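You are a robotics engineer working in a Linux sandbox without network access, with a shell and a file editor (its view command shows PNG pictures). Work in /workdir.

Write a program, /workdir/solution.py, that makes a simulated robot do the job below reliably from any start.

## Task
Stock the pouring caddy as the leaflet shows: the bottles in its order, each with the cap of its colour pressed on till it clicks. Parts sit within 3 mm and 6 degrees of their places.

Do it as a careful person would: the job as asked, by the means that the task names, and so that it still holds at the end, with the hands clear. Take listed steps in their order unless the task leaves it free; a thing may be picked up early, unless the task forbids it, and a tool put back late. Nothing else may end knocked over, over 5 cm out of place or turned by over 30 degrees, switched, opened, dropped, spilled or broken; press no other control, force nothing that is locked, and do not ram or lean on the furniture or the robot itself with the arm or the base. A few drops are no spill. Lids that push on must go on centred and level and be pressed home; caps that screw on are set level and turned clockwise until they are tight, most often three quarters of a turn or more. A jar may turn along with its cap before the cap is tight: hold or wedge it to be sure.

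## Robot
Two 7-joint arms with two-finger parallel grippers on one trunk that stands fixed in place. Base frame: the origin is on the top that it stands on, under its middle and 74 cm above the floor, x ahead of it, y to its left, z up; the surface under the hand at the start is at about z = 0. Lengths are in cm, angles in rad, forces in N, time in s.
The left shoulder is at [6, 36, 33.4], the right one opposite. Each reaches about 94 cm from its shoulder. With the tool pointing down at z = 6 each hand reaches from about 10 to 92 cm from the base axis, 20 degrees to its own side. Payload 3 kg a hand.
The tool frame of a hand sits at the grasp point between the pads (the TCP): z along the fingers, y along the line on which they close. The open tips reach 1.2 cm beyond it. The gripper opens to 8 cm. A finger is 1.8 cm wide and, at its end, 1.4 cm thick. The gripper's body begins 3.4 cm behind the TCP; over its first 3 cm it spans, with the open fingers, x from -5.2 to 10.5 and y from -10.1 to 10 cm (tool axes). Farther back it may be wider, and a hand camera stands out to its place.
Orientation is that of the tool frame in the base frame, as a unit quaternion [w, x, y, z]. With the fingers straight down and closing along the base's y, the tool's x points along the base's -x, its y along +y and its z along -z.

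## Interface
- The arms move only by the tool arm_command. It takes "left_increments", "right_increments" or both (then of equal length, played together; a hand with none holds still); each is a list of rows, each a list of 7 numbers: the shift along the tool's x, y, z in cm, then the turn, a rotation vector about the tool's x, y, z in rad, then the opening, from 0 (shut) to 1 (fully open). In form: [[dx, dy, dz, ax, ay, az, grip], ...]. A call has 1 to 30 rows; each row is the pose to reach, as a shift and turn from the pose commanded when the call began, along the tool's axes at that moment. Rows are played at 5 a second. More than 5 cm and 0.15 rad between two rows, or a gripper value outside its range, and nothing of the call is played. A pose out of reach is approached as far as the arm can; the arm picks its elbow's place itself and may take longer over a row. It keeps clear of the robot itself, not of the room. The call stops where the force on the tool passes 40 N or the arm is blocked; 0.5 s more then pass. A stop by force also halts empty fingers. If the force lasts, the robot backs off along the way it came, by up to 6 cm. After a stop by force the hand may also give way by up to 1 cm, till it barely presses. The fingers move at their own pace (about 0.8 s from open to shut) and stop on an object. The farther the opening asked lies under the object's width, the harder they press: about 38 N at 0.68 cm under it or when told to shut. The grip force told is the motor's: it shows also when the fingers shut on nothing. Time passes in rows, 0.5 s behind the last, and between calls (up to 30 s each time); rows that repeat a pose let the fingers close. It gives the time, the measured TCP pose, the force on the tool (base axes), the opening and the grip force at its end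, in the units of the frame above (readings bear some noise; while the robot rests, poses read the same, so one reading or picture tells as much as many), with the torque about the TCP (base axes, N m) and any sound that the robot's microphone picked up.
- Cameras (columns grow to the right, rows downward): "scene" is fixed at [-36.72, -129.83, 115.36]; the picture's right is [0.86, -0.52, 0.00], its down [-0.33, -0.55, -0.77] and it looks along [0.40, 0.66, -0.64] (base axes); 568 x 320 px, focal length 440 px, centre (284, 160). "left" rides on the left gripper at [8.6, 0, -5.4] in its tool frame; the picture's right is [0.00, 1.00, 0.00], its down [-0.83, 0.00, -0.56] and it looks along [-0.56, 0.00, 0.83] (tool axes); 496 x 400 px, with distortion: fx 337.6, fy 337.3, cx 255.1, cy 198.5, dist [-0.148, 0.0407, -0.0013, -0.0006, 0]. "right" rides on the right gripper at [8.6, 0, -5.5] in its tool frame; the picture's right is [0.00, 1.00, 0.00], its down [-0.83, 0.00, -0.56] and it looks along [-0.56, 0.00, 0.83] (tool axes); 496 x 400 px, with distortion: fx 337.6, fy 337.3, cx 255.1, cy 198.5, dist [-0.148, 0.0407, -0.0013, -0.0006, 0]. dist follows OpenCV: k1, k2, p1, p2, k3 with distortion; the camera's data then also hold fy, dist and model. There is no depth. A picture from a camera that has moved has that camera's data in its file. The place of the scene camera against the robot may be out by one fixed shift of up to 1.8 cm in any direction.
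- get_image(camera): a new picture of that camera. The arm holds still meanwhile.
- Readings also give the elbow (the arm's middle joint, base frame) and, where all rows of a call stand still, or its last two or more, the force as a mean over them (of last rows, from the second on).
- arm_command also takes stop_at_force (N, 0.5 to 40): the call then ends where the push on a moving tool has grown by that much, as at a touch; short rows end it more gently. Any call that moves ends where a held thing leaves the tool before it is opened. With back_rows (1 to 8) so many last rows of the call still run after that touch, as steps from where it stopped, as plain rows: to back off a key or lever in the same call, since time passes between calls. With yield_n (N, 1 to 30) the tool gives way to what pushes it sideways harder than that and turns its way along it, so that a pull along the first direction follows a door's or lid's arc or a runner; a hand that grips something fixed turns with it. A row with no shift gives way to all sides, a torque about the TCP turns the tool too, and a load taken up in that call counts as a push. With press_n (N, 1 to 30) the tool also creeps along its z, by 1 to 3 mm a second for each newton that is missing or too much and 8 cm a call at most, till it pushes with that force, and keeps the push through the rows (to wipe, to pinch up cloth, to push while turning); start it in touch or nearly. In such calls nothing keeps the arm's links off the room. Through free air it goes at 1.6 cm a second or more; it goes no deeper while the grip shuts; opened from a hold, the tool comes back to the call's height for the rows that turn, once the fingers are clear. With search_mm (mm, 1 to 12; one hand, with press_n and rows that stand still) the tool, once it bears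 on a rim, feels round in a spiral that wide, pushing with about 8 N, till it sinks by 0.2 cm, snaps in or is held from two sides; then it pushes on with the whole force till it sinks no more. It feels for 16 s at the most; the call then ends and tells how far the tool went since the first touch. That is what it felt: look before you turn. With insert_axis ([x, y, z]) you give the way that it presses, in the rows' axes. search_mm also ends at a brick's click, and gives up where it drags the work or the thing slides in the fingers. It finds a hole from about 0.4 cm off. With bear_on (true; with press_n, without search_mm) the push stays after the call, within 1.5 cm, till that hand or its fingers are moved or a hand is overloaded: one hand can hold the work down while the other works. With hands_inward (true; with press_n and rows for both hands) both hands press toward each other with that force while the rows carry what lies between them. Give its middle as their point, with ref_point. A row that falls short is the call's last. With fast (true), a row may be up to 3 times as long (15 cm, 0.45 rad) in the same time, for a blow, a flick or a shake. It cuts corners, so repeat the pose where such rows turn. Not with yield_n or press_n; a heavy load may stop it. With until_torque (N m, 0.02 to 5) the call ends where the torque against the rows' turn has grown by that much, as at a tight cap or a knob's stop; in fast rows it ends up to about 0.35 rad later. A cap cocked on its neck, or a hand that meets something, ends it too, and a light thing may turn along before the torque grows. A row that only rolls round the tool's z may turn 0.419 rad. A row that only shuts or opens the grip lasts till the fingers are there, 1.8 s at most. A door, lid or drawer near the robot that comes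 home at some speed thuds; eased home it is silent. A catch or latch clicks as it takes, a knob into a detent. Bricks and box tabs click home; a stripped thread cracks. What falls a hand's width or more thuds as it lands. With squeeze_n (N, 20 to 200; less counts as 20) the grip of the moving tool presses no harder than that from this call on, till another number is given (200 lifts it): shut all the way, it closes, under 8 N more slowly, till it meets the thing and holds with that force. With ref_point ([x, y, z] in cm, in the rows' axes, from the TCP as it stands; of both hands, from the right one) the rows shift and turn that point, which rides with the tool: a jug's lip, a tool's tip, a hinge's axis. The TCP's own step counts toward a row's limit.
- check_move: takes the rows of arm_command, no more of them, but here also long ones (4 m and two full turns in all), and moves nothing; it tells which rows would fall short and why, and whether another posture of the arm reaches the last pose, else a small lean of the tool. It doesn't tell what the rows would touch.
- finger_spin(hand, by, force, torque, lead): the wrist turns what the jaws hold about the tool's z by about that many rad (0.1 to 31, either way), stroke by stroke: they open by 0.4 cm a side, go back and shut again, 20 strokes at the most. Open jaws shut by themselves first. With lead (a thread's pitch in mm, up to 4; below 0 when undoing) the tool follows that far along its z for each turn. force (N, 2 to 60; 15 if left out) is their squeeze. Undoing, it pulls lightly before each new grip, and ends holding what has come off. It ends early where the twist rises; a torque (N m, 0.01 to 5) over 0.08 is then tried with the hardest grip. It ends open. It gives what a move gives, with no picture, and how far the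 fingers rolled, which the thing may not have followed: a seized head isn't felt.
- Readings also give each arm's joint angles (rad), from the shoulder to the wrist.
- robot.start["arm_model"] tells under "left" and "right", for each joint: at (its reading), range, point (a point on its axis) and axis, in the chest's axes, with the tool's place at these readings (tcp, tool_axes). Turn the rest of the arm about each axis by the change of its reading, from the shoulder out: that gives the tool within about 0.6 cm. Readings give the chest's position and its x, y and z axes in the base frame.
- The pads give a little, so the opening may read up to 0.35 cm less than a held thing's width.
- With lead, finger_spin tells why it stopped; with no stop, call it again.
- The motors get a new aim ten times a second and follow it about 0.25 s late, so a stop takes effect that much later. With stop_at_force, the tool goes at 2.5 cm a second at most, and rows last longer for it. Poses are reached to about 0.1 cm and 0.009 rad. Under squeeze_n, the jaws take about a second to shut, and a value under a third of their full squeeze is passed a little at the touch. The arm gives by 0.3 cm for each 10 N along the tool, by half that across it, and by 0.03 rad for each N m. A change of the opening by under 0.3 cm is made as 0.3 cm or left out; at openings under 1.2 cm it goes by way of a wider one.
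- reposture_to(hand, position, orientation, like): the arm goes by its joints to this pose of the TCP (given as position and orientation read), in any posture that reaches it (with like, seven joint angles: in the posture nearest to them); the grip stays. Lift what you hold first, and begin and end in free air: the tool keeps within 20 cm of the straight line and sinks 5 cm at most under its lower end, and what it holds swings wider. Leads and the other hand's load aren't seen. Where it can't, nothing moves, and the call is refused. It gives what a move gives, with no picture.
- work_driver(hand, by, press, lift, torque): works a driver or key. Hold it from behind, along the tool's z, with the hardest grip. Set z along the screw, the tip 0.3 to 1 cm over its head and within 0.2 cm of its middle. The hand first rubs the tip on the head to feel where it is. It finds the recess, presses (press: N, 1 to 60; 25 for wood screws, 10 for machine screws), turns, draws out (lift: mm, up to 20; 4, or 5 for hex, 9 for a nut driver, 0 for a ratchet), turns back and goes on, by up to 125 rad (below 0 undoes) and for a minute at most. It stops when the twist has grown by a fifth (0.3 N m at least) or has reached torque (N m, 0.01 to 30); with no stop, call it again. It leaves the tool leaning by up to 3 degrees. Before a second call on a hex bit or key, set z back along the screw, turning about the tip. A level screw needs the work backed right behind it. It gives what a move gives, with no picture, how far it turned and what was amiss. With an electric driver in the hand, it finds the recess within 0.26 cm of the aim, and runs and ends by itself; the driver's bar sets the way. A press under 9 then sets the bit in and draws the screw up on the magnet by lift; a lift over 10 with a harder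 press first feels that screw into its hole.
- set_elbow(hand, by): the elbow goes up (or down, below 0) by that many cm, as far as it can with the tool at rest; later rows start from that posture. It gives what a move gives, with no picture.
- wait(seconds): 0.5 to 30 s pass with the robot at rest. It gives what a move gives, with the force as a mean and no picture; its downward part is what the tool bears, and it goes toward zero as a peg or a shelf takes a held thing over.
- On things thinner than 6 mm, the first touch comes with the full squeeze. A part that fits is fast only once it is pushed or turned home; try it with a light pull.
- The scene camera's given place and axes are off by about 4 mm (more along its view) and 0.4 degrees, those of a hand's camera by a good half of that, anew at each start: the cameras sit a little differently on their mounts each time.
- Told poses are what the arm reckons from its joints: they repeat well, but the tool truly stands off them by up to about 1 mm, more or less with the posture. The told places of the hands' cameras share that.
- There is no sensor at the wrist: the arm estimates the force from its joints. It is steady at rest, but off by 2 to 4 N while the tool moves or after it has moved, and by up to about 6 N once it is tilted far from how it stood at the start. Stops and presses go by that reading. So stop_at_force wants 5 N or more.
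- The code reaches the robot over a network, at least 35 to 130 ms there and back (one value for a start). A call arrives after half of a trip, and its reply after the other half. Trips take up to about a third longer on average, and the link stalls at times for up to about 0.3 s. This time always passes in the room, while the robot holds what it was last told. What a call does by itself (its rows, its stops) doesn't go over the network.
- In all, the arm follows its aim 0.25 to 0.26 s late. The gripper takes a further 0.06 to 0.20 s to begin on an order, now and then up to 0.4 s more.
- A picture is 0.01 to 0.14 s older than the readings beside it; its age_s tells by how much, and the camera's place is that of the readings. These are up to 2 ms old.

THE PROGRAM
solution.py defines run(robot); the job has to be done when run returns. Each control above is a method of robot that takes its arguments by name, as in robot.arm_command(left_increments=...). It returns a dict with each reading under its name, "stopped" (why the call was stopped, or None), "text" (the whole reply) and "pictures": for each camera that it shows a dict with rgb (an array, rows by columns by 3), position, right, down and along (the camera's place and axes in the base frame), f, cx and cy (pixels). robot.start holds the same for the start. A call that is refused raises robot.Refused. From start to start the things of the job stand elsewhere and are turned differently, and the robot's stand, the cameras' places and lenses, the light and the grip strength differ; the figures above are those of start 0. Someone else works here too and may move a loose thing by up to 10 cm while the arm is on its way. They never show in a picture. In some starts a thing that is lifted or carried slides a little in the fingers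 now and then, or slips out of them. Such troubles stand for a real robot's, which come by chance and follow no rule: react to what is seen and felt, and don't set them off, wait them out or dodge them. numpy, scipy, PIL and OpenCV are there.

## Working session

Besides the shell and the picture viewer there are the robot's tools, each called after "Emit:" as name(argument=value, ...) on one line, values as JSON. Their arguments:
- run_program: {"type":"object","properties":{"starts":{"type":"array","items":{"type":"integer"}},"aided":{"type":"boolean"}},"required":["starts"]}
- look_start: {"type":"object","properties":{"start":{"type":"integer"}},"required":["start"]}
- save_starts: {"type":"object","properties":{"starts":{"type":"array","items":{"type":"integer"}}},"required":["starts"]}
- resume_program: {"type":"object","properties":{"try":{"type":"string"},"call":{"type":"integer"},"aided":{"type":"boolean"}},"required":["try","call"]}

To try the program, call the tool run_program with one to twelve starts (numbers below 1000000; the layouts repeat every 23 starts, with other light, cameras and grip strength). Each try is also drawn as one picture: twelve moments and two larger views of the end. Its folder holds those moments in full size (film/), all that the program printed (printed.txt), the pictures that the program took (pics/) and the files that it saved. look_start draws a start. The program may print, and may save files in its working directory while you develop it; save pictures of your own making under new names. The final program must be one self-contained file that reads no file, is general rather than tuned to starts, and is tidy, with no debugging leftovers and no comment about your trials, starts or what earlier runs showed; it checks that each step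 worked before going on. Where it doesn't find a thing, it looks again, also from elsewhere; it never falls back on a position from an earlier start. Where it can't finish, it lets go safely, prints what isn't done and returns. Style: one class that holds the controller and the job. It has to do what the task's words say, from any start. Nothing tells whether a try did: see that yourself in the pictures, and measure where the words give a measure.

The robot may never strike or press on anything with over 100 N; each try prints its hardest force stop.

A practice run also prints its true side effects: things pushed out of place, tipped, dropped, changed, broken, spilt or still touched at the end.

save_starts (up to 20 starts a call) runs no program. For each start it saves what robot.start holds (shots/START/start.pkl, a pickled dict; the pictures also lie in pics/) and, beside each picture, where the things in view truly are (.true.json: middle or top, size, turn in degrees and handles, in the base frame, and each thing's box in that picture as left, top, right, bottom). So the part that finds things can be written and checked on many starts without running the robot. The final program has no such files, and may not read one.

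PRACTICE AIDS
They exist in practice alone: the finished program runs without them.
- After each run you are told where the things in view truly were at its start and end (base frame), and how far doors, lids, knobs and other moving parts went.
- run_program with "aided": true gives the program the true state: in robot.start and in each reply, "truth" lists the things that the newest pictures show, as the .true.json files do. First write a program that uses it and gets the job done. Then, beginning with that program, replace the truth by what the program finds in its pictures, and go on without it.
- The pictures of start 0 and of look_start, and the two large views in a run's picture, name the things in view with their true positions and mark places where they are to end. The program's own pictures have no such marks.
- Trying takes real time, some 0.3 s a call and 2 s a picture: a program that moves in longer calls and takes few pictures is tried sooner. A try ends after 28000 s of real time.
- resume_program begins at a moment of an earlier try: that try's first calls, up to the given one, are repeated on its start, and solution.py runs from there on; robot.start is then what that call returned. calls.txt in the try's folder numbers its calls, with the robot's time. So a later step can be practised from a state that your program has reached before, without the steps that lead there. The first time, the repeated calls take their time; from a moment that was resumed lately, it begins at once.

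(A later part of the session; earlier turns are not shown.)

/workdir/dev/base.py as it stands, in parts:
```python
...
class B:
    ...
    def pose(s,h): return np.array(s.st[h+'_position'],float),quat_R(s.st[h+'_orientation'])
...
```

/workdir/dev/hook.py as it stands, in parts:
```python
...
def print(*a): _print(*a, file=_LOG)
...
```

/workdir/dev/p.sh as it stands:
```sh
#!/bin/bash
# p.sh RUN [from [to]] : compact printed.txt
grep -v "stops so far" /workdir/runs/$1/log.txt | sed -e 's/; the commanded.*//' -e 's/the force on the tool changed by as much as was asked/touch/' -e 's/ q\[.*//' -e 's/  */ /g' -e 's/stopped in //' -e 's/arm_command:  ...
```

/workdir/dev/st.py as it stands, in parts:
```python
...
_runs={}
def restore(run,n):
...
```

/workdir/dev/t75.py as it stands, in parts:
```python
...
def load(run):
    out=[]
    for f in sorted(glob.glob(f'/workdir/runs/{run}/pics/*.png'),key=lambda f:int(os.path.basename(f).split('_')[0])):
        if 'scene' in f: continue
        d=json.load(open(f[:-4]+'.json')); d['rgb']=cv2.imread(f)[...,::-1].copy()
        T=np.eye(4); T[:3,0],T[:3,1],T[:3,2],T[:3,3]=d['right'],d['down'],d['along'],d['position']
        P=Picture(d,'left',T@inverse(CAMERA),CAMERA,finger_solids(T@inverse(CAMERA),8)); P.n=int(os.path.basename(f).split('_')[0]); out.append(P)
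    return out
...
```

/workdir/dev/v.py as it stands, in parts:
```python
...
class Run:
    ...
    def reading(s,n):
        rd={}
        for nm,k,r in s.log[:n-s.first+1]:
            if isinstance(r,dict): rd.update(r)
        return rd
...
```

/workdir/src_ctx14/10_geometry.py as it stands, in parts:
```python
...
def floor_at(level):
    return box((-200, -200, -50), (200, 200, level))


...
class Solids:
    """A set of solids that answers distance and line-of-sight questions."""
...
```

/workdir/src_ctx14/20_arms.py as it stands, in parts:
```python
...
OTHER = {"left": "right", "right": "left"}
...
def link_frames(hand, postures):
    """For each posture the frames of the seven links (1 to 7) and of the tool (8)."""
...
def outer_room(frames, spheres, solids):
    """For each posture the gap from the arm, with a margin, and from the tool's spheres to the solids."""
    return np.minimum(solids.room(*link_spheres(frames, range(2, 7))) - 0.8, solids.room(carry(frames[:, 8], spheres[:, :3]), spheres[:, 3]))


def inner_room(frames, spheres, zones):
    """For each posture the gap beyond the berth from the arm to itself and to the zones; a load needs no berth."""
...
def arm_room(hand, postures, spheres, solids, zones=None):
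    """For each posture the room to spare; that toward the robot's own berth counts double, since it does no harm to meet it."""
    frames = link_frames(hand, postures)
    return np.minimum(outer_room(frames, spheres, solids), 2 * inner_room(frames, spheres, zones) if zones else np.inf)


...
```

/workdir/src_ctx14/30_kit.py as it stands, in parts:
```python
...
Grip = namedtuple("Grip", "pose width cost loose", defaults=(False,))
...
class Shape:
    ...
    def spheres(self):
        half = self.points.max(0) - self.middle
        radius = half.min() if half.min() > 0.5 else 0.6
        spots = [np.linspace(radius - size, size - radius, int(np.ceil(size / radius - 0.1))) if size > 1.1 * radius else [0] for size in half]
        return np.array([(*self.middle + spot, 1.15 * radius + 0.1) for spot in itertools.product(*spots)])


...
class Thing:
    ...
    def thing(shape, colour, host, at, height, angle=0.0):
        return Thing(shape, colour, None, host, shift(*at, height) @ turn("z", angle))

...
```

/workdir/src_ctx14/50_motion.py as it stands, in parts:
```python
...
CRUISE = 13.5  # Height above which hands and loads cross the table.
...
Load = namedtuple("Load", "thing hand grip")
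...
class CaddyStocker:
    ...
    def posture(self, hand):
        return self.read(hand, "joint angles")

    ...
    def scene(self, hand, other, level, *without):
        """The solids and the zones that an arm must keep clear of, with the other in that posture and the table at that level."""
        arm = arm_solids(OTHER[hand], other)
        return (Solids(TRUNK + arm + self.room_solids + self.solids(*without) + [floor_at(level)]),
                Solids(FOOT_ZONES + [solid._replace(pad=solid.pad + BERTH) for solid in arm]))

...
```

View /workdir/runs/029_start68/film.png

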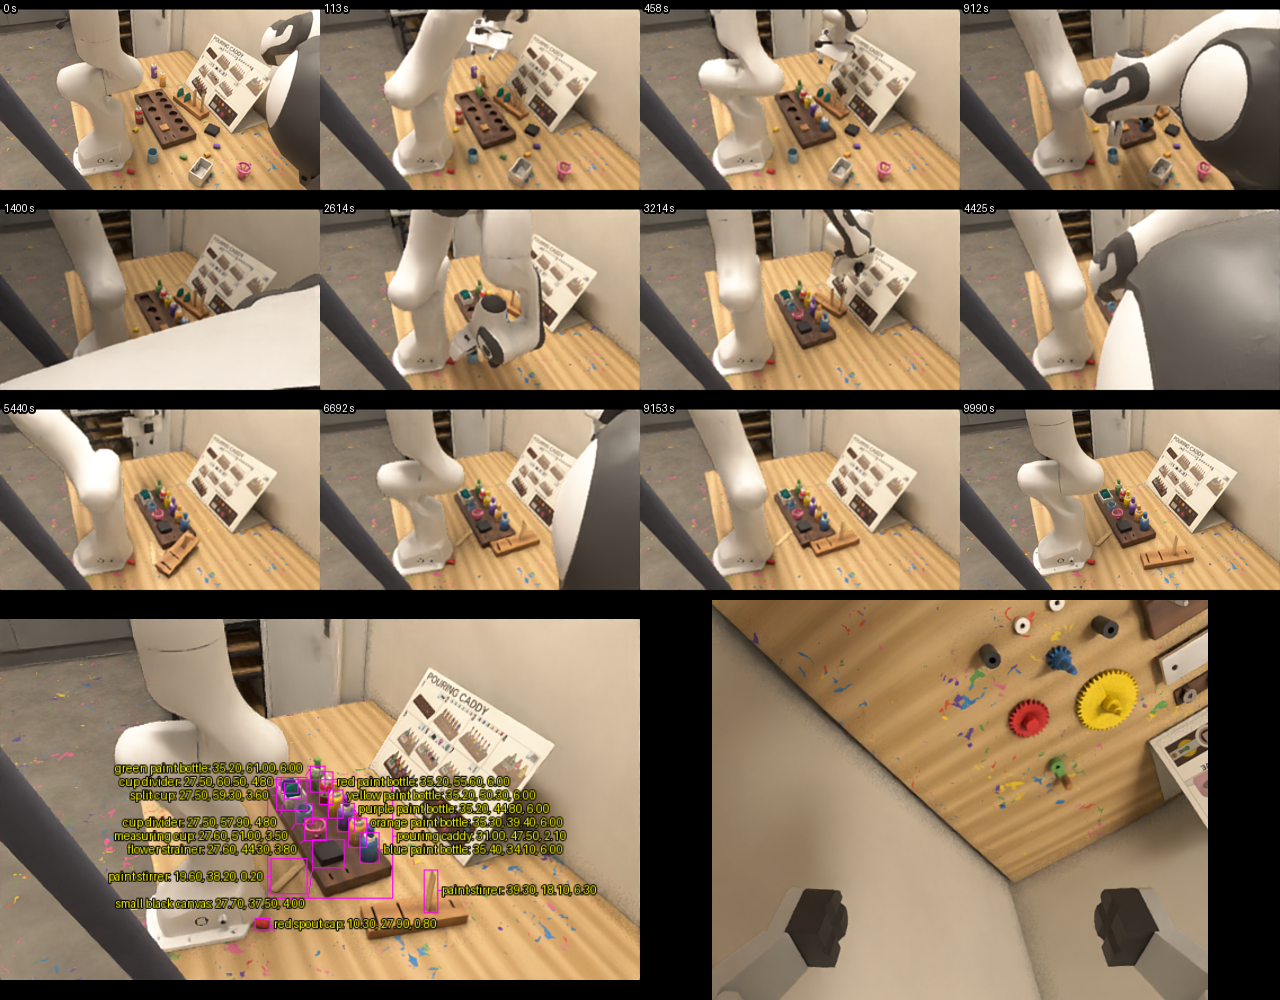

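```bash
cd /workdir; cat dev/hook.py; cat dev/st.py; cat dev/b.sh; cat dev/q.py; cat dev/v.py
```

```text
# ==== DEV HOOK (not in the final build)
import pickle as _pickle, time as _time, traceback as _tb, base64 as _b64, zlib as _zlib
np.set_printoptions(precision=2, suppress=True, linewidth=220)
_LOG = open("log.txt", "w", buffering=1) if __name__ != "__off__" else None
_print = print
def print(*a): _print(*a, file=_LOG)
_NAMES = {"caddy": "pouring caddy", "split cup": "split cup", "divider": "cup divider", "stirrer": "paint stirrer",
          "measuring cup": "measuring cup", "strainer": "flower strainer", "canvas": "small black canvas"}


class _Recorder:
    def __init__(self, robot, first=0):
        self._r, self.log, self.n = robot, [], first
        self.Refused, self.start = robot.Refused, robot.start
        self.log.append(("start", {}, self.slim(robot.start)))
        self.truth = robot.start.get("truth")
        self.first = first

    @staticmethod
    def slim(r):
        r = dict(r)
        if r.get("pictures"):
            r["pictures"] = {c: {k: v for k, v in p.items() if k != "rgb"} for c, p in r["pictures"].items()}
        return r

    def __getattr__(self, name):
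        def f(**kw):
            self.n += 1
            try:
                r = getattr(self._r, name)(**kw)
            except self._r.Refused as e:
                self.log.append((name, kw, str(e))); print(f"  [{self.n}] REFUSED", name, str(e)[:150])
                raise
            self.log.append((name, kw, self.slim(r)))
            if r.get("truth") is not None: self.truth = r["truth"]
            if r.get("stopped"): print(f"  [{self.n}] STOP {name}: {r['stopped'].split('; the commanded')[0].replace('the force on the tool changed by as much as was asked', 'touch')}")
            if r.get("heard"): print(f"  [{self.n}] HEARD {r['heard']}")
            for line in (r.get("text") or "").split("\n"):
                if line and not line.startswith(("head pan", "clock", "left", "right", "chest", "stops so far", "heard")) and name != "get_image" and "stopped" not in line[:10].lower(): print(f"  [{self.n}] TEXT {line[:200]}")
            return r
        return f


_clearest, _scores = clearest, []
def clearest(*s):
    _scores.append(np.array([x.score for x in s])); return _clearest(*s)


_openness, _open = openness, []
def openness(*a):
    _open.append(_openness(*a)); return _open[-1]


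class _Dev(CaddyStocker):
    current = None
    notes, states, t0 = [], {}, _time.time()

    def say(self, *a):
        print(f"  [{self.robot.n}]", *a)

    def true_of(self, thing, near):
        name = _NAMES.get(thing.shape.name) or f"{thing.colour} {'paint bottle' if thing.shape is BOTTLE else 'spout cap'}"
        T = [t for t in self.robot.truth or [] if t["name"] == name]
        return min(T, key=lambda t: norm(np.array(t["centre"]) - near), default=None)

    def err(self, thing):
        if thing is None or thing.pose is None: return ""
        t = self.true_of(thing, thing.middle)
        return f"{thing} err {thing.middle - t['centre']} tilt {t['tilt']}" if t else ""

    def plain(self):
        index = lambda t: None if t is None else self.things.index(t)
        return dict(things=[(t.pose, index(t.base)) for t in self.things], mount={h: m.copy() for h, m in self.mount.items()},
                    load=self.load and (index(self.load.thing), self.load.hand, tuple(self.load.grip)), wood=dict(self.wood))

    def picture(self, hand):
        p = super().picture(hand)
        self.notes.append((self.robot.n, self.plain()))
        return p

    def plan_pick(self, thing, avoid=()):
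        t = _time.process_time(); r = super().plan_pick(thing, avoid)
        if not r: return self.say(f"no pick for {thing} {thing.middle}")
        self.say(f"pick {thing} {thing.middle} {r.hand} lean {np.degrees(lean(r.pose @ r.grip.pose @ DOWN)):.0f} w{r.grip.width} cost {r.cost:.1f} q{r.posture} cpu {_time.process_time() - t:.1f}")
        return r

    def drag(self, thing, way, pull):
        self.say(f"drag {thing} {thing.middle} {way.hand} lean {np.degrees(lean(way.pose)):.0f} pull {pull} from {way.pose[:3, 3]}")
        super().drag(thing, way, pull)
        self.say(f"dragged to {self.tool(way.hand)[:3, 3]} F {self.read(way.hand, 'wrist_force')}")

    def resight(self, thing, picture, solids, doubt=1):
        r = super().resight(thing, picture, solids, doubt)
        if thing is self.current or r.score < 0.6 * thing.shape.sure or thing is self.caddy and norm((r.pose - thing.pose)[:3, 3]) > 0.15: self.say(f"resight {thing} {r.score:.2f} d {six_of(inverse(thing.pose) @ r.pose) * (1, 1, 1, 57.3, 57.3, 57.3)}")
        return r

    def settle(self, hand, goal, point, tolerance):
        n = self.robot.n; super().settle(hand, goal, point, tolerance)
        self.say(f"settle x{self.robot.n - n} miss {(carry(goal, [point]) - carry(self.tool(hand), [point]))[0]} rot {six_of(inverse(goal) @ self.tool(hand))[3:] * 57.3}", self.err(self.current) if not self.load else "")

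    def aim(self, host):
        g = self.load.grip.pose; h = host and host.pose
        _scores.clear(); super().aim(host)
        d = six_of(inverse(self.load.grip.pose) @ g)
        self.say(f"aim {_scores[0]} gap {self.read(self.load.hand, 'finger_gap'):.2f} dgrip {d[:3]} {d[3:] * 57.3} dhost {host and (host.pose - h)[:3, 3]}", self.err(self.held()), self.err(host))

    def place(self, put, host):
        self.say(f"put {'seat' if host else 'stopover'} {put.pose[:3, 3]} cost {put.cost:.1f} q{put.posture}")
        super().place(put, host)

    def set_fingers(self, hand, opening, **options):
        if self.load and opening > 0 and self.load.thing.host.pose is not None:
            self.say(f"release at {self.held().pose[:3, 3] - self.load.thing.goal[:3, 3]} F {self.read(hand, 'wrist_force')}")
        super().set_fingers(hand, opening, **options)

    def edge_in(self, rim):
        self._rim = rim
        try: return super().edge_in(rim)
        finally: self._rim = None

    _rim = None
    def glide(self, hand, *goals, **options):
        r = super().glide(hand, *goals, **options)
        if r and "falls short" in r: self.say("SHORT", six_of(inverse(goals[-1]) @ self.tool(hand)), self.posture(hand))
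        if self._rim is not None and options.get("stride") == 0.2:
            d = six_of(inverse(self._rim) @ self.held().pose); g = six_of(inverse(self._rim) @ goals[-1] @ inverse(self.load.grip.pose))
            self.say(f"edge at {d[:3]} {(d[3:] * 57.3).round(1)} lag {(d - g)[:3]} F {self._rim[:3, :3].T @ self.read(hand, 'wrist_force')}")
        return r

    def check_seat(self, thing, pictures):
        super().check_seat(thing, pictures)
        self.say("seated", thing, thing in self.done, _scores[-1], self._fit.pose is not None and six_of(inverse(thing.goal) @ self._fit.pose) * (1, 1, 1, 57.3, 57.3, 57.3), self.err(thing) if len(pictures) == 1 else "")

    def sight_seated(self, thing, pictures):
        self._fit = super().sight_seated(thing, pictures); return self._fit

    def locate(self, thing, pictures, grid):
        t = _time.process_time(); _scores.append(None); super().locate(thing, pictures, grid)
        self.say("locate", thing, _scores[-1], thing.pose is not None and f"{thing.middle} lean {np.degrees(lean(thing.pose)):.0f} level {thing.is_level} base {thing.base}", self.err(thing), f"cpu {_time.process_time() - t:.0f}")

    def face(self, thing):
        _open.clear(); old = thing.pose; super().face(thing)
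        self.say("face", thing, np.array(_open), f"lean {np.degrees(lean(old)):.0f} -> {np.degrees(lean(thing.pose)):.0f}", self.err(thing))

    def inspect(self):
        print(f"== [{self.robot.n}] inspect"); self.current = None; super().inspect()

    def step(self, thing):
        self.current = thing
        if not self.load:
            st = self.plain(); index = self.things.index
            st.update(reading={k: v for k, v in self.reading.items() if k not in ("pictures", "truth")}, opening=dict(self.opening), done=[index(t) for t in self.done], unfaced=[index(t) for t in self.unfaced],
                      last_seen={index(t): v.pose for t, v in self.last_seen.items()}, room=[tuple(s) for s in self.room_solids], grid=(self.grid[0, 0], self.grid[-1, -1]), free=np.packbits(self.free),
                      data={k: v for k, v in self.pad_views["left"][0].data.items() if k != "rgb"}, thing=index(thing))
            self.states[self.robot.n] = st
        print(f"== [{self.robot.n}] t={self.reading['clock']:.0f} real={_time.time() - self.t0:.0f} {thing}")
        super().step(thing)

    def restore(self, st):
        T = self.things
        for t, (pose, base) in zip(T, st["things"]): t.pose, t.base = pose, None if base is None else T[base]
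        self.load = st["load"] and Load(T[st["load"][0]], st["load"][1], Grip(*st["load"][2]))
        self.mount, self.wood, self.opening = st["mount"], st["wood"], st["opening"]
        self.reading = {**st["reading"], **self.reading}
        self.done, self.last_seen = {T[i] for i in st["done"]}, {T[i]: replace(T[i], pose=v if v.ndim > 1 else shift(*v - T[i].shape.middle)) for i, v in st["last_seen"].items()}
        self.unfaced = {T[i] for i in st['unfaced']} if 'unfaced' in st else {t for t in self.stock if t.shape.mouth and T.index(t) not in st['faced']}
        self.room_solids = [Solid(*s) for s in st["room"]]
        self.grid = table_grid(st["grid"][0], st["grid"][1] + CELL / 2)
        self.free = np.unpackbits(st["free"])[:self.grid[..., 0].size].reshape(self.grid.shape[:2]).astype(bool)
        view = Picture({**st["data"], "rgb": np.zeros((400, 496, 3), np.uint8)}, "left", np.eye(4), CAMERA, [])
        self.pad_views = {h: [view] * 5 for h in HANDS}

    def start_up(self):
        if not _STATE: super().start_up()

    def survey(self):
        if _STATE: return self.restore(_STATE)
        super().survey()
        print("survey: missing", [str(t) for t in self.things if t.pose is None], "caddy", self.caddy.middle)

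    def put_in(self, thing):
        i = self.stock.index(thing)
        if thing in self.done or _STATE and i + 3 < _STATE["thing"]: return
        if _ONLY is None or i in _ONLY: super().put_in(thing)

    def work(self):
        global PASSES
        if _ONLY is not None: PASSES = 1
        super().work()


def run(robot):
    r = _Recorder(robot, _FIRST)
    c = _Dev(r)
    try:
        c.work()
    except Exception:
        _tb.print_exc(file=_LOG); _tb.print_exc(file=__import__("sys").stdout)
    _print("not done:", [str(t) for t in c.stock if t not in c.done])
    _print(f"END calls {r.n} t={c.reading['clock']:.0f} real={_time.time() - c.t0:.0f} cpu={_time.process_time():.0f}")
    _pickle.dump(dict(log=r.log, first=r.first, notes=c.notes, states=c.states), open("rec.pkl", "wb"))


"restore(RUN, n): controller as it was at the last step start <= n"
from v import *
import time
_runs={}
def restore(run,n):
    R=_runs.get(run) or _runs.setdefault(run,Run(run)); n=max(k for k in R.states if k<=n); st=R.states[n]
    c=CaddyStocker(type('R',(),dict(start=st['reading']))); T=c.things
    for t,(pose,base) in zip(T,st['things']): t.pose,t.base=pose,None if base is None else T[base]
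    c.mount,c.wood,c.opening=st['mount'],st['wood'],dict(st['opening'])
    c.done,c.last_seen={T[i] for i in st['done']},{T[i]:replace(T[i],pose=v if v.ndim>1 else shift(*v-T[i].shape.middle)) for i,v in st['last_seen'].items()}
    c.room_solids=[Solid(*s) for s in st['room']]; c.grid=table_grid(st['grid'][0],st['grid'][1]+CELL/2)
    c.free=np.unpackbits(st['free'])[:c.grid[...,0].size].reshape(c.grid.shape[:2]).astype(bool)
    c.pad_views={h:[Picture({**st['data'],'rgb':np.zeros((400,496,3),np.uint8)},'left',np.eye(4),CAMERA,[])]*5 for h in HANDS}
    return c
def show(r): return r and f"{r.hand} lean {np.degrees(lean(r.pose@r.grip.pose@DOWN)):.0f} w{r.grip.width} cost {r.cost:.1f} q{r.posture}"
def topview(c,path='/workdir/pics/m.png',S=7,marks=()):
    lo=c.grid[0,0,:2]; hi=c.grid[-1,-1,:2]; g=table_grid(lo,hi,1/S*2)
    im=cv2.resize(np.uint8(c.free*60+120),g.shape[1::-1],interpolation=0)[...,None].repeat(3,2)
    for z,col in ((0.8,(230,200,120)),(4.5,(200,120,60)),(8,(200,40,40)),(20,(60,0,90))):
        r=Solids(c.solids()+c.room_solids+TRUNK).room((g+z*UP).reshape(-1,1,3),np.zeros(1)).reshape(g.shape[:2]); im[r<0]=col
    for m in marks: cv2.circle(im,tuple(np.int32((np.array(m[:2])-lo)[::-1]*S/2)),7,(0,255,0),1)
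    im=cv2.resize(im[::-1,::-1],None,fx=1.6,fy=1.6); cv2.imwrite(path,im[...,::-1]); return im
#!/bin/bash
# b.sh RUN a b : brief log
W=${W:-135} /workdir/dev/p.sh $1 $2 $3 | grep -v "${X:-resight\|settle\|^==\|edge at\|TEXT\|neither\|release}" | sed 's/^ \[[0-9]*\] no pick/no pick/' | awk '!/^no pick/ || !s[$0]++' | uniq
"q.py RUN a:b : per-call joints, tcp and text"
from v import *
R=Run(sys.argv[1]); a,b=map(int,sys.argv[2].split(':'))
for n in range(a,b+1):
    nm,kw,r=R.log[n-R.first]
    if nm in('get_image','wait'): continue
    h=[x for x in HANDS if x+'_increments' in kw or kw.get('hand')==x][0]; rows=kw.get(h+'_increments',[])
    if isinstance(r,str): print(n,h[0],'REFUSED',np.array(kw.get('like',0))); continue
    extra=[l[:150] for l in r['text'].split('\n') if not l.startswith(('left_','right_','clock','chest','stops so'))]
    print(n,h[0],nm[:4],len(rows) or np.array(kw['like']),np.array(r[h+'_position']).round(1),np.array(r[h+'_joint angles']),*extra)
"v.py RUN a:b|i,j cols scale [crop=x0,y0,x1,y1] [draw] : montage of a run's pictures -> pics/m.png"
from lib import *
import os
class Run:
    def __init__(s,name):
        s.dir=sorted(glob.glob(f'/workdir/runs/{name}'))[-1]; d=pickle.load(open(s.dir+'/rec.pkl','rb')); s.log,s.first,s.notes,s.states=d['log'],d['first'],dict(d['notes']),d['states']
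        s.files=sorted((f for f in glob.glob(s.dir+'/pics/*.png') if not os.path.basename(f).startswith('000')),key=lambda f:int(os.path.basename(f).split('_')[0]))
        s.shots=[i+s.first for i,(n,k,r) in enumerate(s.log) if n=='get_image']; s.files=s.files[-len(s.shots):]
    def reading(s,n):
        rd={}
        for nm,k,r in s.log[:n-s.first+1]:
            if isinstance(r,dict): rd.update(r)
        return rd
    def world(s,n):
        st=s.notes[n]; c=CaddyStocker(type('R',(),dict(start=s.reading(n))))
        for t,(p,b) in zip(c.things,st['things']): t.pose,t.base=p,None if b is None else c.things[b]
        c.mount,c.wood=st['mount'],st['wood']; c.load=st['load'] and Load(c.things[st['load'][0]],st['load'][1],Grip(*st['load'][2]))
        for h in HANDS: c.opening[h]=float(c.read(h,'finger_gap'))
        return c
    def picture(s,n):
        c=s.world(n); h=s.log[n-s.first][1]['camera']; d=dict(s.log[n-s.first][2]['pictures'][h]); d['rgb']=cv2.imread(s.files[s.shots.index(n)])[...,::-1].copy()
        T=c.tool(h); arms=arm_solids(OTHER[h],c.posture(OTHER[h]),-3.4)+arm_solids(h,c.posture(h))[:12]
        return Picture(d,h,T,c.mount[h],finger_solids(T,c.read(h,'finger_gap'))+TRUNK+arms,c.wood[h])
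    def truth(s,n): return s.log[n-s.first][2].get('truth')
    def pick(s,spec):
        if ':' in spec: a,b=map(int,spec.split(':')); return [n for n in s.shots if a<=n<=b]
        return [min(s.shots,key=lambda n:abs(n-int(k))) for k in spec.split(',')]
if __name__=='__main__':
    R=Run(sys.argv[1]); ims=[]; sc=float(sys.argv[4]); o=dict((a+'=').split('=')[:2] for a in sys.argv[5:])
    for n in R.pick(sys.argv[2]):
        P=R.picture(n); c=R.world(n)
        T=[t for t in c.things if t.pose is not None and t is not c.leaflet]+([c.held()] if c.load and c.load.hand==P.hand else []) if 'draw' in o else []
        im=cv2.resize(P.data['rgb'],None,fx=sc,fy=sc,interpolation=cv2.INTER_CUBIC if sc>1 else cv2.INTER_AREA)
        for t in T:
            if P.shows(t.probes).any():
                pts=outline(P,t,c.solids(t))[0]
                for u in (P.project(pts)+.5)*sc-.5 if len(pts) else []: cv2.circle(im,tuple(np.int32(u*16)),10,(0,255,0),-1,shift=4)
        im=np.ascontiguousarray(im[::-1,::-1])
        if 'crop' in o: x0,y0,x1,y1=(int(int(v)*sc) for v in o['crop'].split(',')); im=im[y0:y1,x0:x1].copy()
        cv2.putText(im,str(n),(3,14),0,.5,(255,0,0),1); ims.append(im)
    mont(ims,int(sys.argv[3]),'/workdir/pics/m.png',1)
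```

```bash
cd /workdir; bash dev/b.sh 029_start78 770 800 | cut -c1-220
```

```text
 [773] seated black canvas True [0.66 0.73 0.73] [0.04 0.04 -0.07 1.21 0.23 -0.33] black canvas err [0.03 0.06 0.1 ] tilt 0
 [773] pick pink strainer [37.66 8.75 2.65] left lean 0 w4.8 cost 1.4
 [790] put seat [22.85 46.45 1.1 ] cost 15.8
pink strainer: no free way for the left arm
 [790] put seat [22.85 46.45 1.1 ] cost 18.7
pink strainer: no free way for the left arm
 [790] put seat [22.85 46.45 1.1 ] cost 23.0
pink strainer: no free way for the left arm
 [790] put stopover [46. -4.39 0. ] cost 3.1
 [793] aim [0.42 0.51 0.51] gap 4.75 dgrip [0.03 -0. -0.02] [0.09 -0.58 0. ] dhost None pink strainer err [0.06 -0.04 0.04] tilt 0 
 [796] aim [0.45 0.52 0.52] gap 4.75 dgrip [0.03 -0. -0.02] [0.03 0.14 0. ] dhost None pink strainer err [0.05 0.02 0.02] tilt 0 
 [798] STOP row 5 (left hand): touch
```

```bash
cd /workdir; export OMP_NUM_THREADS=1 OPENBLAS_NUM_THREADS=1; grep -n "put seat\|put stop\|pick \|no free" runs/029_start78/log.txt | sed -n '/\[773\]/,$p' | cut -c1-170 | uniq | head -60; echo; grep "put seat\|put stop\|pick \|no free" runs/029_start71/log.txt | sed -n '/pick pink/,$p' | cut -c1-170 | uniq | head -50
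```

```text
303:  [773] pick pink strainer [37.66  8.75  2.65] left lean 0 w4.8 cost 1.4 q[ 1.2  -0.16 -0.5   2.65 -0.13  0.64  0.28] cpu 1.5
307:  [790] put seat [22.85 46.45  1.1 ] cost 15.8 q[-2.48  0.32  2.14  2.86  2.59 -0.53 -3.44]
308:pink strainer: no free way for the left arm
310:  [790] put seat [22.85 46.45  1.1 ] cost 18.7 q[-2.48  0.32  2.14  2.86  2.59 -0.53 -3.44]
311:pink strainer: no free way for the left arm
313:  [790] put seat [22.85 46.45  1.1 ] cost 23.0 q[-2.48  0.32  2.14  2.86  2.59 -0.53 -3.44]
314:pink strainer: no free way for the left arm
316:  [790] put stopover [46.   -4.39  0.  ] cost 3.1 q[ 0.89  0.25 -0.1   2.14  0.03  0.76  0.5 ]
324:  [810] pick pink strainer [45.93 -4.41  2.65] left lean 0 w4.8 cost 0.6 q[ 0.76  0.24  0.03  2.14 -0.01  0.76 -2.75] cpu 1.4
328:  [819] put seat [22.85 46.45  1.1 ] cost 26.4 q[-2.48  0.31  2.14  2.86  2.59 -0.52 -3.45]
329:pink strainer: no free way for the left arm
331:  [819] put seat [22.85 46.45  1.1 ] cost 32.1 q[-2.48  0.31  2.14  2.86  2.59 -0.52 -3.45]
332:pink strainer: no free way for the left arm
334:  [819] put seat [22.85 46.45  1.1 ] cost 35.9 q[-2.48  0.31  2.14  2.86  2.59 -0.52 -3.45]
335:pink strainer: no free way for the left arm
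337:  [819] put stopover [30.   75.61  0.  ] cost 5.3 q[ 0.22 -0.06 -1.25  2.51 -0.1   0.66 -2.26]
345:  [842] pick pink strainer [30.03 75.62  2.65] left lean 0 w4.8 cost 1.6 q[-0.93 -0.02 -0.09  2.51 -0.    0.66  1.09] cpu 0.9
349:  [851] put seat [22.85 46.45  1.1 ] cost 41.7 q[-2.47  0.32  2.13  2.86  2.58 -0.53 -3.43]
350:pink strainer: no free way for the left arm
352:  [851] put seat [22.85 46.45  1.1 ] cost 45.9 q[-2.47  0.32  2.13  2.86  2.58 -0.53 -3.43]
353:pink strainer: no free way for the left arm
355:  [851] put seat [22.85 46.45  1.1 ] cost 51.5 q[-2.47  0.32  2.13  2.86  2.58 -0.53 -3.43]
356:pink strainer: no free way for the left arm
358:  [851] put stopover [46.   -4.39  0.  ] cost 7.2 q[-0.14  0.42  0.96  2.12 -0.47  0.83  0.85]
368:  [883] pick sky measuring cup [ 6.61 19.66  2.4 ] right lean 35 w3.8 cost 4.9 q[-0.03  1.13  1.39  2.4  -1.76  0.58  0.61] cpu 5.1
372:  [894] put stopover [58.   15.61  0.  ] cost 4.9 q[ 0.57  0.59  0.18  1.88 -0.5   0.08  0.39]
378:  [908] pick sky measuring cup [58.   15.61  2.4 ] left lean 0 w3.8 cost 1.5 q[-0.24  0.29  0.62  2.17 -0.25  0.75  0.02] cpu 2.2
382:  [924] put seat [22.46 53.24  1.6 ] cost 8.7 q[ 0.51  0.19 -1.47  2.72 -2.69 -0.45  1.31]
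383:sky measuring cup: no free way for the left arm
385:  [924] put seat [22.46 53.24  1.1 ] cost 9.2 q[ 0.07  0.2  -1.03  2.72 -2.65 -0.36  1.26]
386:sky measuring cup: no free way for the left arm
388:  [924] put seat [22.46 53.24  1.6 ] cost 9.3 q[-1.93  0.18  1.26  2.71  2.7  -0.41 -3.09]
389:sky measuring cup: no free way for the left arm
391:  [924] put stopover [30.   75.61  0.  ] cost 2.7 q[-0.81 -0.   -0.22  2.51 -0.    0.63 -0.24]
403:  [948] pick sky measuring cup [29.71 75.49  2.4 ] left lean 0 w3.8 cost 1.0 q[-0.99 -0.01 -0.04  2.52 -0.    0.63 -2.72] cpu 2.0
407:  [957] put seat [22.29 53.24  1.6 ] cost 11.6 q[ 1.1  -0.22 -1.74  2.73  2.58 -0.43 -3.48]
408:sky measuring cup: no free way for the left arm
410:  [957] put seat [22.29 53.24  1.6 ] cost 13.5 q[ 1.4  -0.18 -2.07  2.71  2.71 -0.38 -2.85]
411:sky measuring cup: no free way for the left arm
413:  [957] put seat [22.29 53.24  1.1 ] cost 13.3 q[ 1.63 -0.16 -2.34  2.7   2.81 -0.35 -3.49]
414:sky measuring cup: no free way for the left arm
416:  [957] put stopover [30.   75.61  0.  ] cost 1.5 q[-1.01 -0.01 -0.02  2.51 -0.    0.64 -2.6 ]
425:  [980] pick sky measuring cup [30.06 75.58  2.4 ] left lean 0 w3.8 cost 3.1 q[-0.92 -0.   -0.1   2.51 -0.    0.63  1.1 ] cpu 2.4
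429:  [989] put seat [22.29 53.24  1.6 ] cost 11.7 q[-0.01  0.15 -0.91  2.7  -2.8  -0.37  1.96]
430:sky measuring cup: no free way for the left arm
432:  [989] put seat [22.29 53.24  1.1 ] cost 14.5 q[-1.98  0.23  1.34  2.74  2.55 -0.41 -2.66]
433:sky measuring cup: no free way for the left arm
435:  [989] put seat [22.29 53.24  1.1 ] cost 15.3 q[-1.52  0.16  0.82  2.7   2.8  -0.35 -3.22]
436:sky measuring cup: no free way for the left arm
440:  [1003] pick birch stirrer [40.   45.52  6.25] left lean 40 w1.8 cost 5.9 q[-1.4  -0.32  0.83  2.56  0.76  1.42 -2.64] cpu 0.8
443:  [1012] put seat [25.06 34.25  1.1 ] cost 6.5 q[-0.74 -0.71  0.79  2.79  0.34  1.64 -3.46]
461:  [1045] pick birch stirrer [39.77 40.53  6.25] right lean 20 w1.8 cost 5.0 q[ 1.13  0.9   0.01  1.03  0.16  0.9  -0.47] cpu 0.9
465:  [1060] put seat [21.7  34.07  1.1 ] cost 8.5 q[ 0.6   1.04  1.12  1.24 -0.56  1.38 -1.61]
481:  [1092] put seat [21.81 34.06  1.1 ] cost 7.8 q[ 0.71  0.92  0.88  1.23 -0.3   1.34 -1.74]
504:  [1130] pick pink strainer [45.91 -4.35  2.65] left lean 0 w4.8 cost 0.7 q[ 0.75  0.24  0.04  2.14 -0.01  0.76 -2.62] cpu 1.4
508:  [1140] put seat [22.78 46.46  1.1 ] cost 50.2 q[-2.48  0.33  2.14  2.86  2.58 -0.53 -3.43]
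509:pink strainer: no free way for the left arm
511:  [1140] put seat [22.78 46.46  1.1 ] cost 54.9 q[-2.48  0.33  2.14  2.86  2.58 -0.53 -3.43]
512:pink strainer: no free way for the left arm
514:  [1140] put seat [22.78 46.46  1.1 ] cost 58.6 q[-2.48  0.33  2.14  2.86  2.58 -0.53 -3.43]

  [644] pick pink strainer [31.59 21.92  2.65] left lean 20 w4.8 cost 3.2 q[ 0.86 -0.33 -0.37  2.76 -0.13  1.04  0.09] cpu 3.2
pink strainer: no free way for the left arm
  [644] pick pink strainer [31.59 21.92  2.65] left lean 20 w4.8 cost 3.8 q[ 0.47 -0.31  0.09  2.77 -0.06  1.02 -0.2 ] cpu 3.3
pink strainer: no free way for the left arm
  [644] pick pink strainer [31.59 21.92  2.65] left lean 20 w4.8 cost 3.7 q[-0.47 -0.62  1.1   2.75  0.47  1.12 -0.64] cpu 3.6
pink strainer: no free way for the left arm
  [644] pick pink strainer [31.59 21.92  2.65] left lean 20 w4.8 cost 3.4 q[ 1.29 -0.43 -0.83  2.75 -0.34  1.08  0.26] cpu 3.5
pink strainer: no free way for the left arm
  [644] pick pink strainer [31.59 21.92  2.65] left lean 20 w4.8 cost 5.5 q[-1.62  0.55  2.17  2.76 -0.61  1.17  0.03] cpu 3.9
pink strainer: no free way for the left arm
  [644] pick pink strainer [31.59 21.92  2.65] left lean 20 w4.8 cost 5.9 q[ 2.61  0.61 -2.04  2.73  0.53  1.17 -0.47] cpu 3.8
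pink strainer: no free way for the left arm
  [644] pick pink strainer [31.59 21.92  2.65] left lean 20 w4.8 cost 6.8 q[-2.07  0.36  2.59  2.76 -0.29  1.06 -0.01] cpu 3.7
pink strainer: no free way for the left arm
  [644] pick pink strainer [31.59 21.92  2.65] left lean 50 w4.8 cost 6.8 q[ 0.77  0.12 -0.26  2.38  0.01  1.52 -0.03] cpu 3.7
pink strainer: no free way for the left arm
  [644] pick pink strainer [31.59 21.92  2.65] left lean 50 w4.8 cost 4.7 q[ 0.57  0.12 -0.06  2.38 -0.    1.52 -3.15] cpu 3.8
pink strainer: no free way for the left arm
  [644] pick pink strainer [31.59 21.92  2.65] left lean 20 w4.8 cost 4.3 q[-0.39 -0.49  0.81  2.79  0.6   1.11  0.18] cpu 3.7
pink strainer: no free way for the left arm
  [644] pick pink strainer [31.59 21.92  2.65] left lean 20 w4.8 cost 4.6 q[ 1.32 -0.21 -0.78  2.81 -0.41  0.84 -0.14] cpu 3.6
  [662] put seat [27.35 45.22  1.1 ] cost 11.5 q[-2.53  0.49  1.97  2.82  2.77 -0.38 -0.78]
  [682] pick sky measuring cup [ 7.97 12.24  2.4 ] left lean 0 w3.8 cost 8.5 q[ 2.47  0.19 -1.13  2.71 -2.67 -0.38  1.69] cpu 5.7
  [703] put seat [27.72 52.    1.1 ] cost 9.1 q[ 0.23  0.24 -1.01  2.62 -2.65 -0.44  1.36]
sky measuring cup: no free way for the left arm
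  [703] put seat [27.72 52.    1.6 ] cost 11.9 q[ 1.52 -0.32 -1.96  2.65  2.43 -0.47 -2.73]
sky measuring cup: no free way for the left arm
  [703] put seat [27.72 52.    1.6 ] cost 11.0 q[-1.39  0.23  0.88  2.61  2.69 -0.42 -3.28]
sky measuring cup: no free way for the left arm
  [703] put stopover [18.   90.22  0.  ] cost 4.0 q[ 0.62 -0.61 -1.92  2.14 -0.75  0.91  0.46]
  [732] pick sky measuring cup [17.71 90.1   2.4 ] left lean 0 w3.8 cost 1.5 q[-1.53  0.23  0.17  2.2  -0.06  0.72 -1.82] cpu 2.6
  [741] put seat [27.72 52.    1.6 ] cost 10.3 q[-1.63  0.32  1.18  2.65  2.44 -0.47 -2.74]
sky measuring cup: no free way for the left arm
  [741] put seat [27.72 52.    1.6 ] cost 10.8 q[ 1.65 -0.26 -2.13  2.62  2.6  -0.44 -3.44]
sky measuring cup: no free way for the left arm
  [741] put seat [27.72 52.    1.6 ] cost 11.6 q[-1.3   0.21  0.77  2.6   2.77 -0.41 -2.85]
sky measuring cup: no free way for the left arm
  [741] put stopover [42.   98.22  0.  ] cost 3.0 q[-1.06  0.68  0.02  1.46 -0.02  1.   -2.61]
  [764] pick sky measuring cup [42.07 98.21  2.4 ] left lean 0 w3.8 cost 1.9 q[-1.09  0.68  0.06  1.46 -0.04  1.    0.33] cpu 2.7
  [773] put seat [27.72 52.    1.6 ] cost 12.9 q[ 0.47  0.42 -1.33  2.69 -2.24 -0.53  1.69]
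sky measuring cup: no free way for the left arm
  [773] put seat [27.72 52.    1.1 ] cost 15.0 q[-1.66  0.38  1.24  2.68  2.29 -0.49 -2.31]
sky measuring cup: no free way for the left arm
  [773] put seat [27.72 52.    1.6 ] cost 14.1 q[ 0.06  0.22 -0.81  2.61 -2.73 -0.41  1.98]
sky measuring cup: no free way for the left arm
  [773] put stopover [18.   90.22  0.  ] cost 2.7 q[-1.34  0.23 -0.01  2.19  0.    0.72  0.48]
  [793] pick birch stirrer [45.57 45.62  6.25] left lean 40 w1.8 cost 5.8 q[-0.53 -0.12  0.04  2.49  0.69  1.2  -2.38] cpu 1.3
  [803] put seat [28.79 32.84  1.1 ] cost 6.0 q[-0.69 -0.54  0.8   2.69  0.28  1.58 -3.4 ]
  [835] pick birch stirrer [46.02 40.64  6.25] left lean 40 w1.8 cost 6.5 q[-0.52 -0.25  0.65  2.59 -0.65  1.01 -0.95] cpu 0.6
  [849] put seat [25.2  32.98  1.1 ] cost 7.6 q[-0.82 -0.82  0.96  2.78  0.43  1.68 -0.45]
```

```bash
cd /workdir/dev; export OMP_NUM_THREADS=1 OPENBLAS_NUM_THREADS=1; cat > t97.py <<'E'
"route failures: t97.py"
from st import *
import st as _st
def at(run,n):
    c=restore(run,n); R=_st._runs[run]; c.reading=R.reading(n); k=max(m for m in R.notes if m<=n); s=R.notes[k]
    if k>max(m for m in R.states if m<=n):
        for t,(p,b) in zip(c.things,s['things']): t.pose,t.base=p,None if b is None else c.things[b]
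    return c,R
def hold(c,idx,hand,R,n):
    k=min(m for m in R.notes if m>n and R.notes[m]['load']); l=R.notes[k]['load']; c.load=Load(c.things[l[0]],l[1],Grip(*l[2])); c.load.thing.pose=None; c.opening[hand]=0
def explain(c,hand,goal):
    start=c.posture(hand); sp=c.spheres(hand); sc=c.scene(hand,c.posture(OTHER[hand]),0)
    print('start',start,'other',c.posture(OTHER[hand]))
    path=np.linspace(start,goal,13); F=link_frames(hand,path)
    print('outer',outer_room(F,sp,sc[0]).round(1)); print('inner',(2*inner_room(F,sp,sc[1])).round(1)); print('floor',arm_room(hand,path,sp,Solids([floor_at(CRUISE-1.5)])).round(1))
    print('tcp',F[:,8,:3,3].round(0).tolist())
if __name__=='__main__':
    c,R=at('029_start71',644); explain(c,'left',np.array([0.86,-0.33,-0.37,2.76,-0.13,1.04,0.09]))
    print([ (s.pose[:3,3].round(0),s.half.round(0)) for s in c.room_solids])
    c,R=at('029_start78',924); hold(c,17,'left',R,924); explain(c,'left',np.array([0.51,0.19,-1.47,2.72,-2.69,-0.45,1.31]))
E
python3 t97.py
```

```text
start [-1.28  0.19  1.35  2.77  2.61 -0.36 -2.62] other [-1.28 -0.1  -0.02  1.9   0.    1.3  -0.8 ]
outer [ 2.9  0.1 -0.3  2.4  0.2  1.6  3.7  4.2  4.2  4.2  4.2  4.2  4.2]
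inner [ 2.6  8.6 10.  10.  10.  10.  10.  10.  10.  10.  10.  10.  10. ]
floor [-3.2 -4.  -3.9 -3.3 -2.5 -1.5 -0.5  0.5  1.5  2.5  3.5  4.2  4.2]
tcp [[29.0, 38.0, 10.0], [33.0, 40.0, 9.0], [37.0, 39.0, 10.0], [40.0, 37.0, 10.0], [43.0, 34.0, 11.0], [45.0, 31.0, 13.0], [45.0, 27.0, 14.0], [44.0, 23.0, 15.0], [42.0, 21.0, 16.0], [39.0, 19.0, 17.0], [36.0, 19.0, 18.0], [34.0, 20.0, 19.0], [33.0, 21.0, 19.0]]
[(array([137.,   0., 100.]), array([ 63., 200., 100.])), (array([124., 153., 100.]), array([ 76.,  47., 100.])), (array([ 50., 161., 100.]), array([150.,  39., 100.])), (array([ 124., -111.,  100.]), array([ 76.,  89., 100.])), (array([  50., -151.,  100.]), array([150.,  49., 100.])), (array([ 28., -19.,   3.]), array([3., 6., 3.])), (array([27., -8.,  3.]), array([4., 4., 3.])), (array([38., -9.,  3.]), array([3., 3., 3.])), (array([ 43., -18.,   3.]), array([5., 2., 3.]))]
start [-0.2   0.28  0.57  2.17 -0.22  0.74 -0.  ] other [-0.02 -0.19 -1.39  1.9   0.01  1.3  -0.81]
outer [ 4.2 -2.  -4.9 -7.5 -8.7 -7.1 -4.8 -1.6 -0.2  0.7  0.9 -1.9  3.4]
inner [10.  10.  10.  10.  10.  10.  10.  10.  10.  10.  10.  10.   6.7]
floor [ 1.6 -0.  -1.  -1.7 -2.3 -2.8 -3.5 -4.3 -4.9 -5.4 -5.6 -5.4 -4.7]
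tcp [[58.0, 16.0, 18.0], [60.0, 22.0, 17.0], [61.0, 29.0, 16.0], [61.0, 34.0, 15.0], [60.0, 39.0, 14.0], [58.0, 43.0, 14.0], [56.0, 47.0, 13.0], [52.0, 49.0, 12.0], [47.0, 51.0, 12.0], [41.0, 53.0, 11.0], [35.0, 54.0, 11.0], [29.0, 54.0, 11.0], [22.0, 53.0, 12.0]]
```

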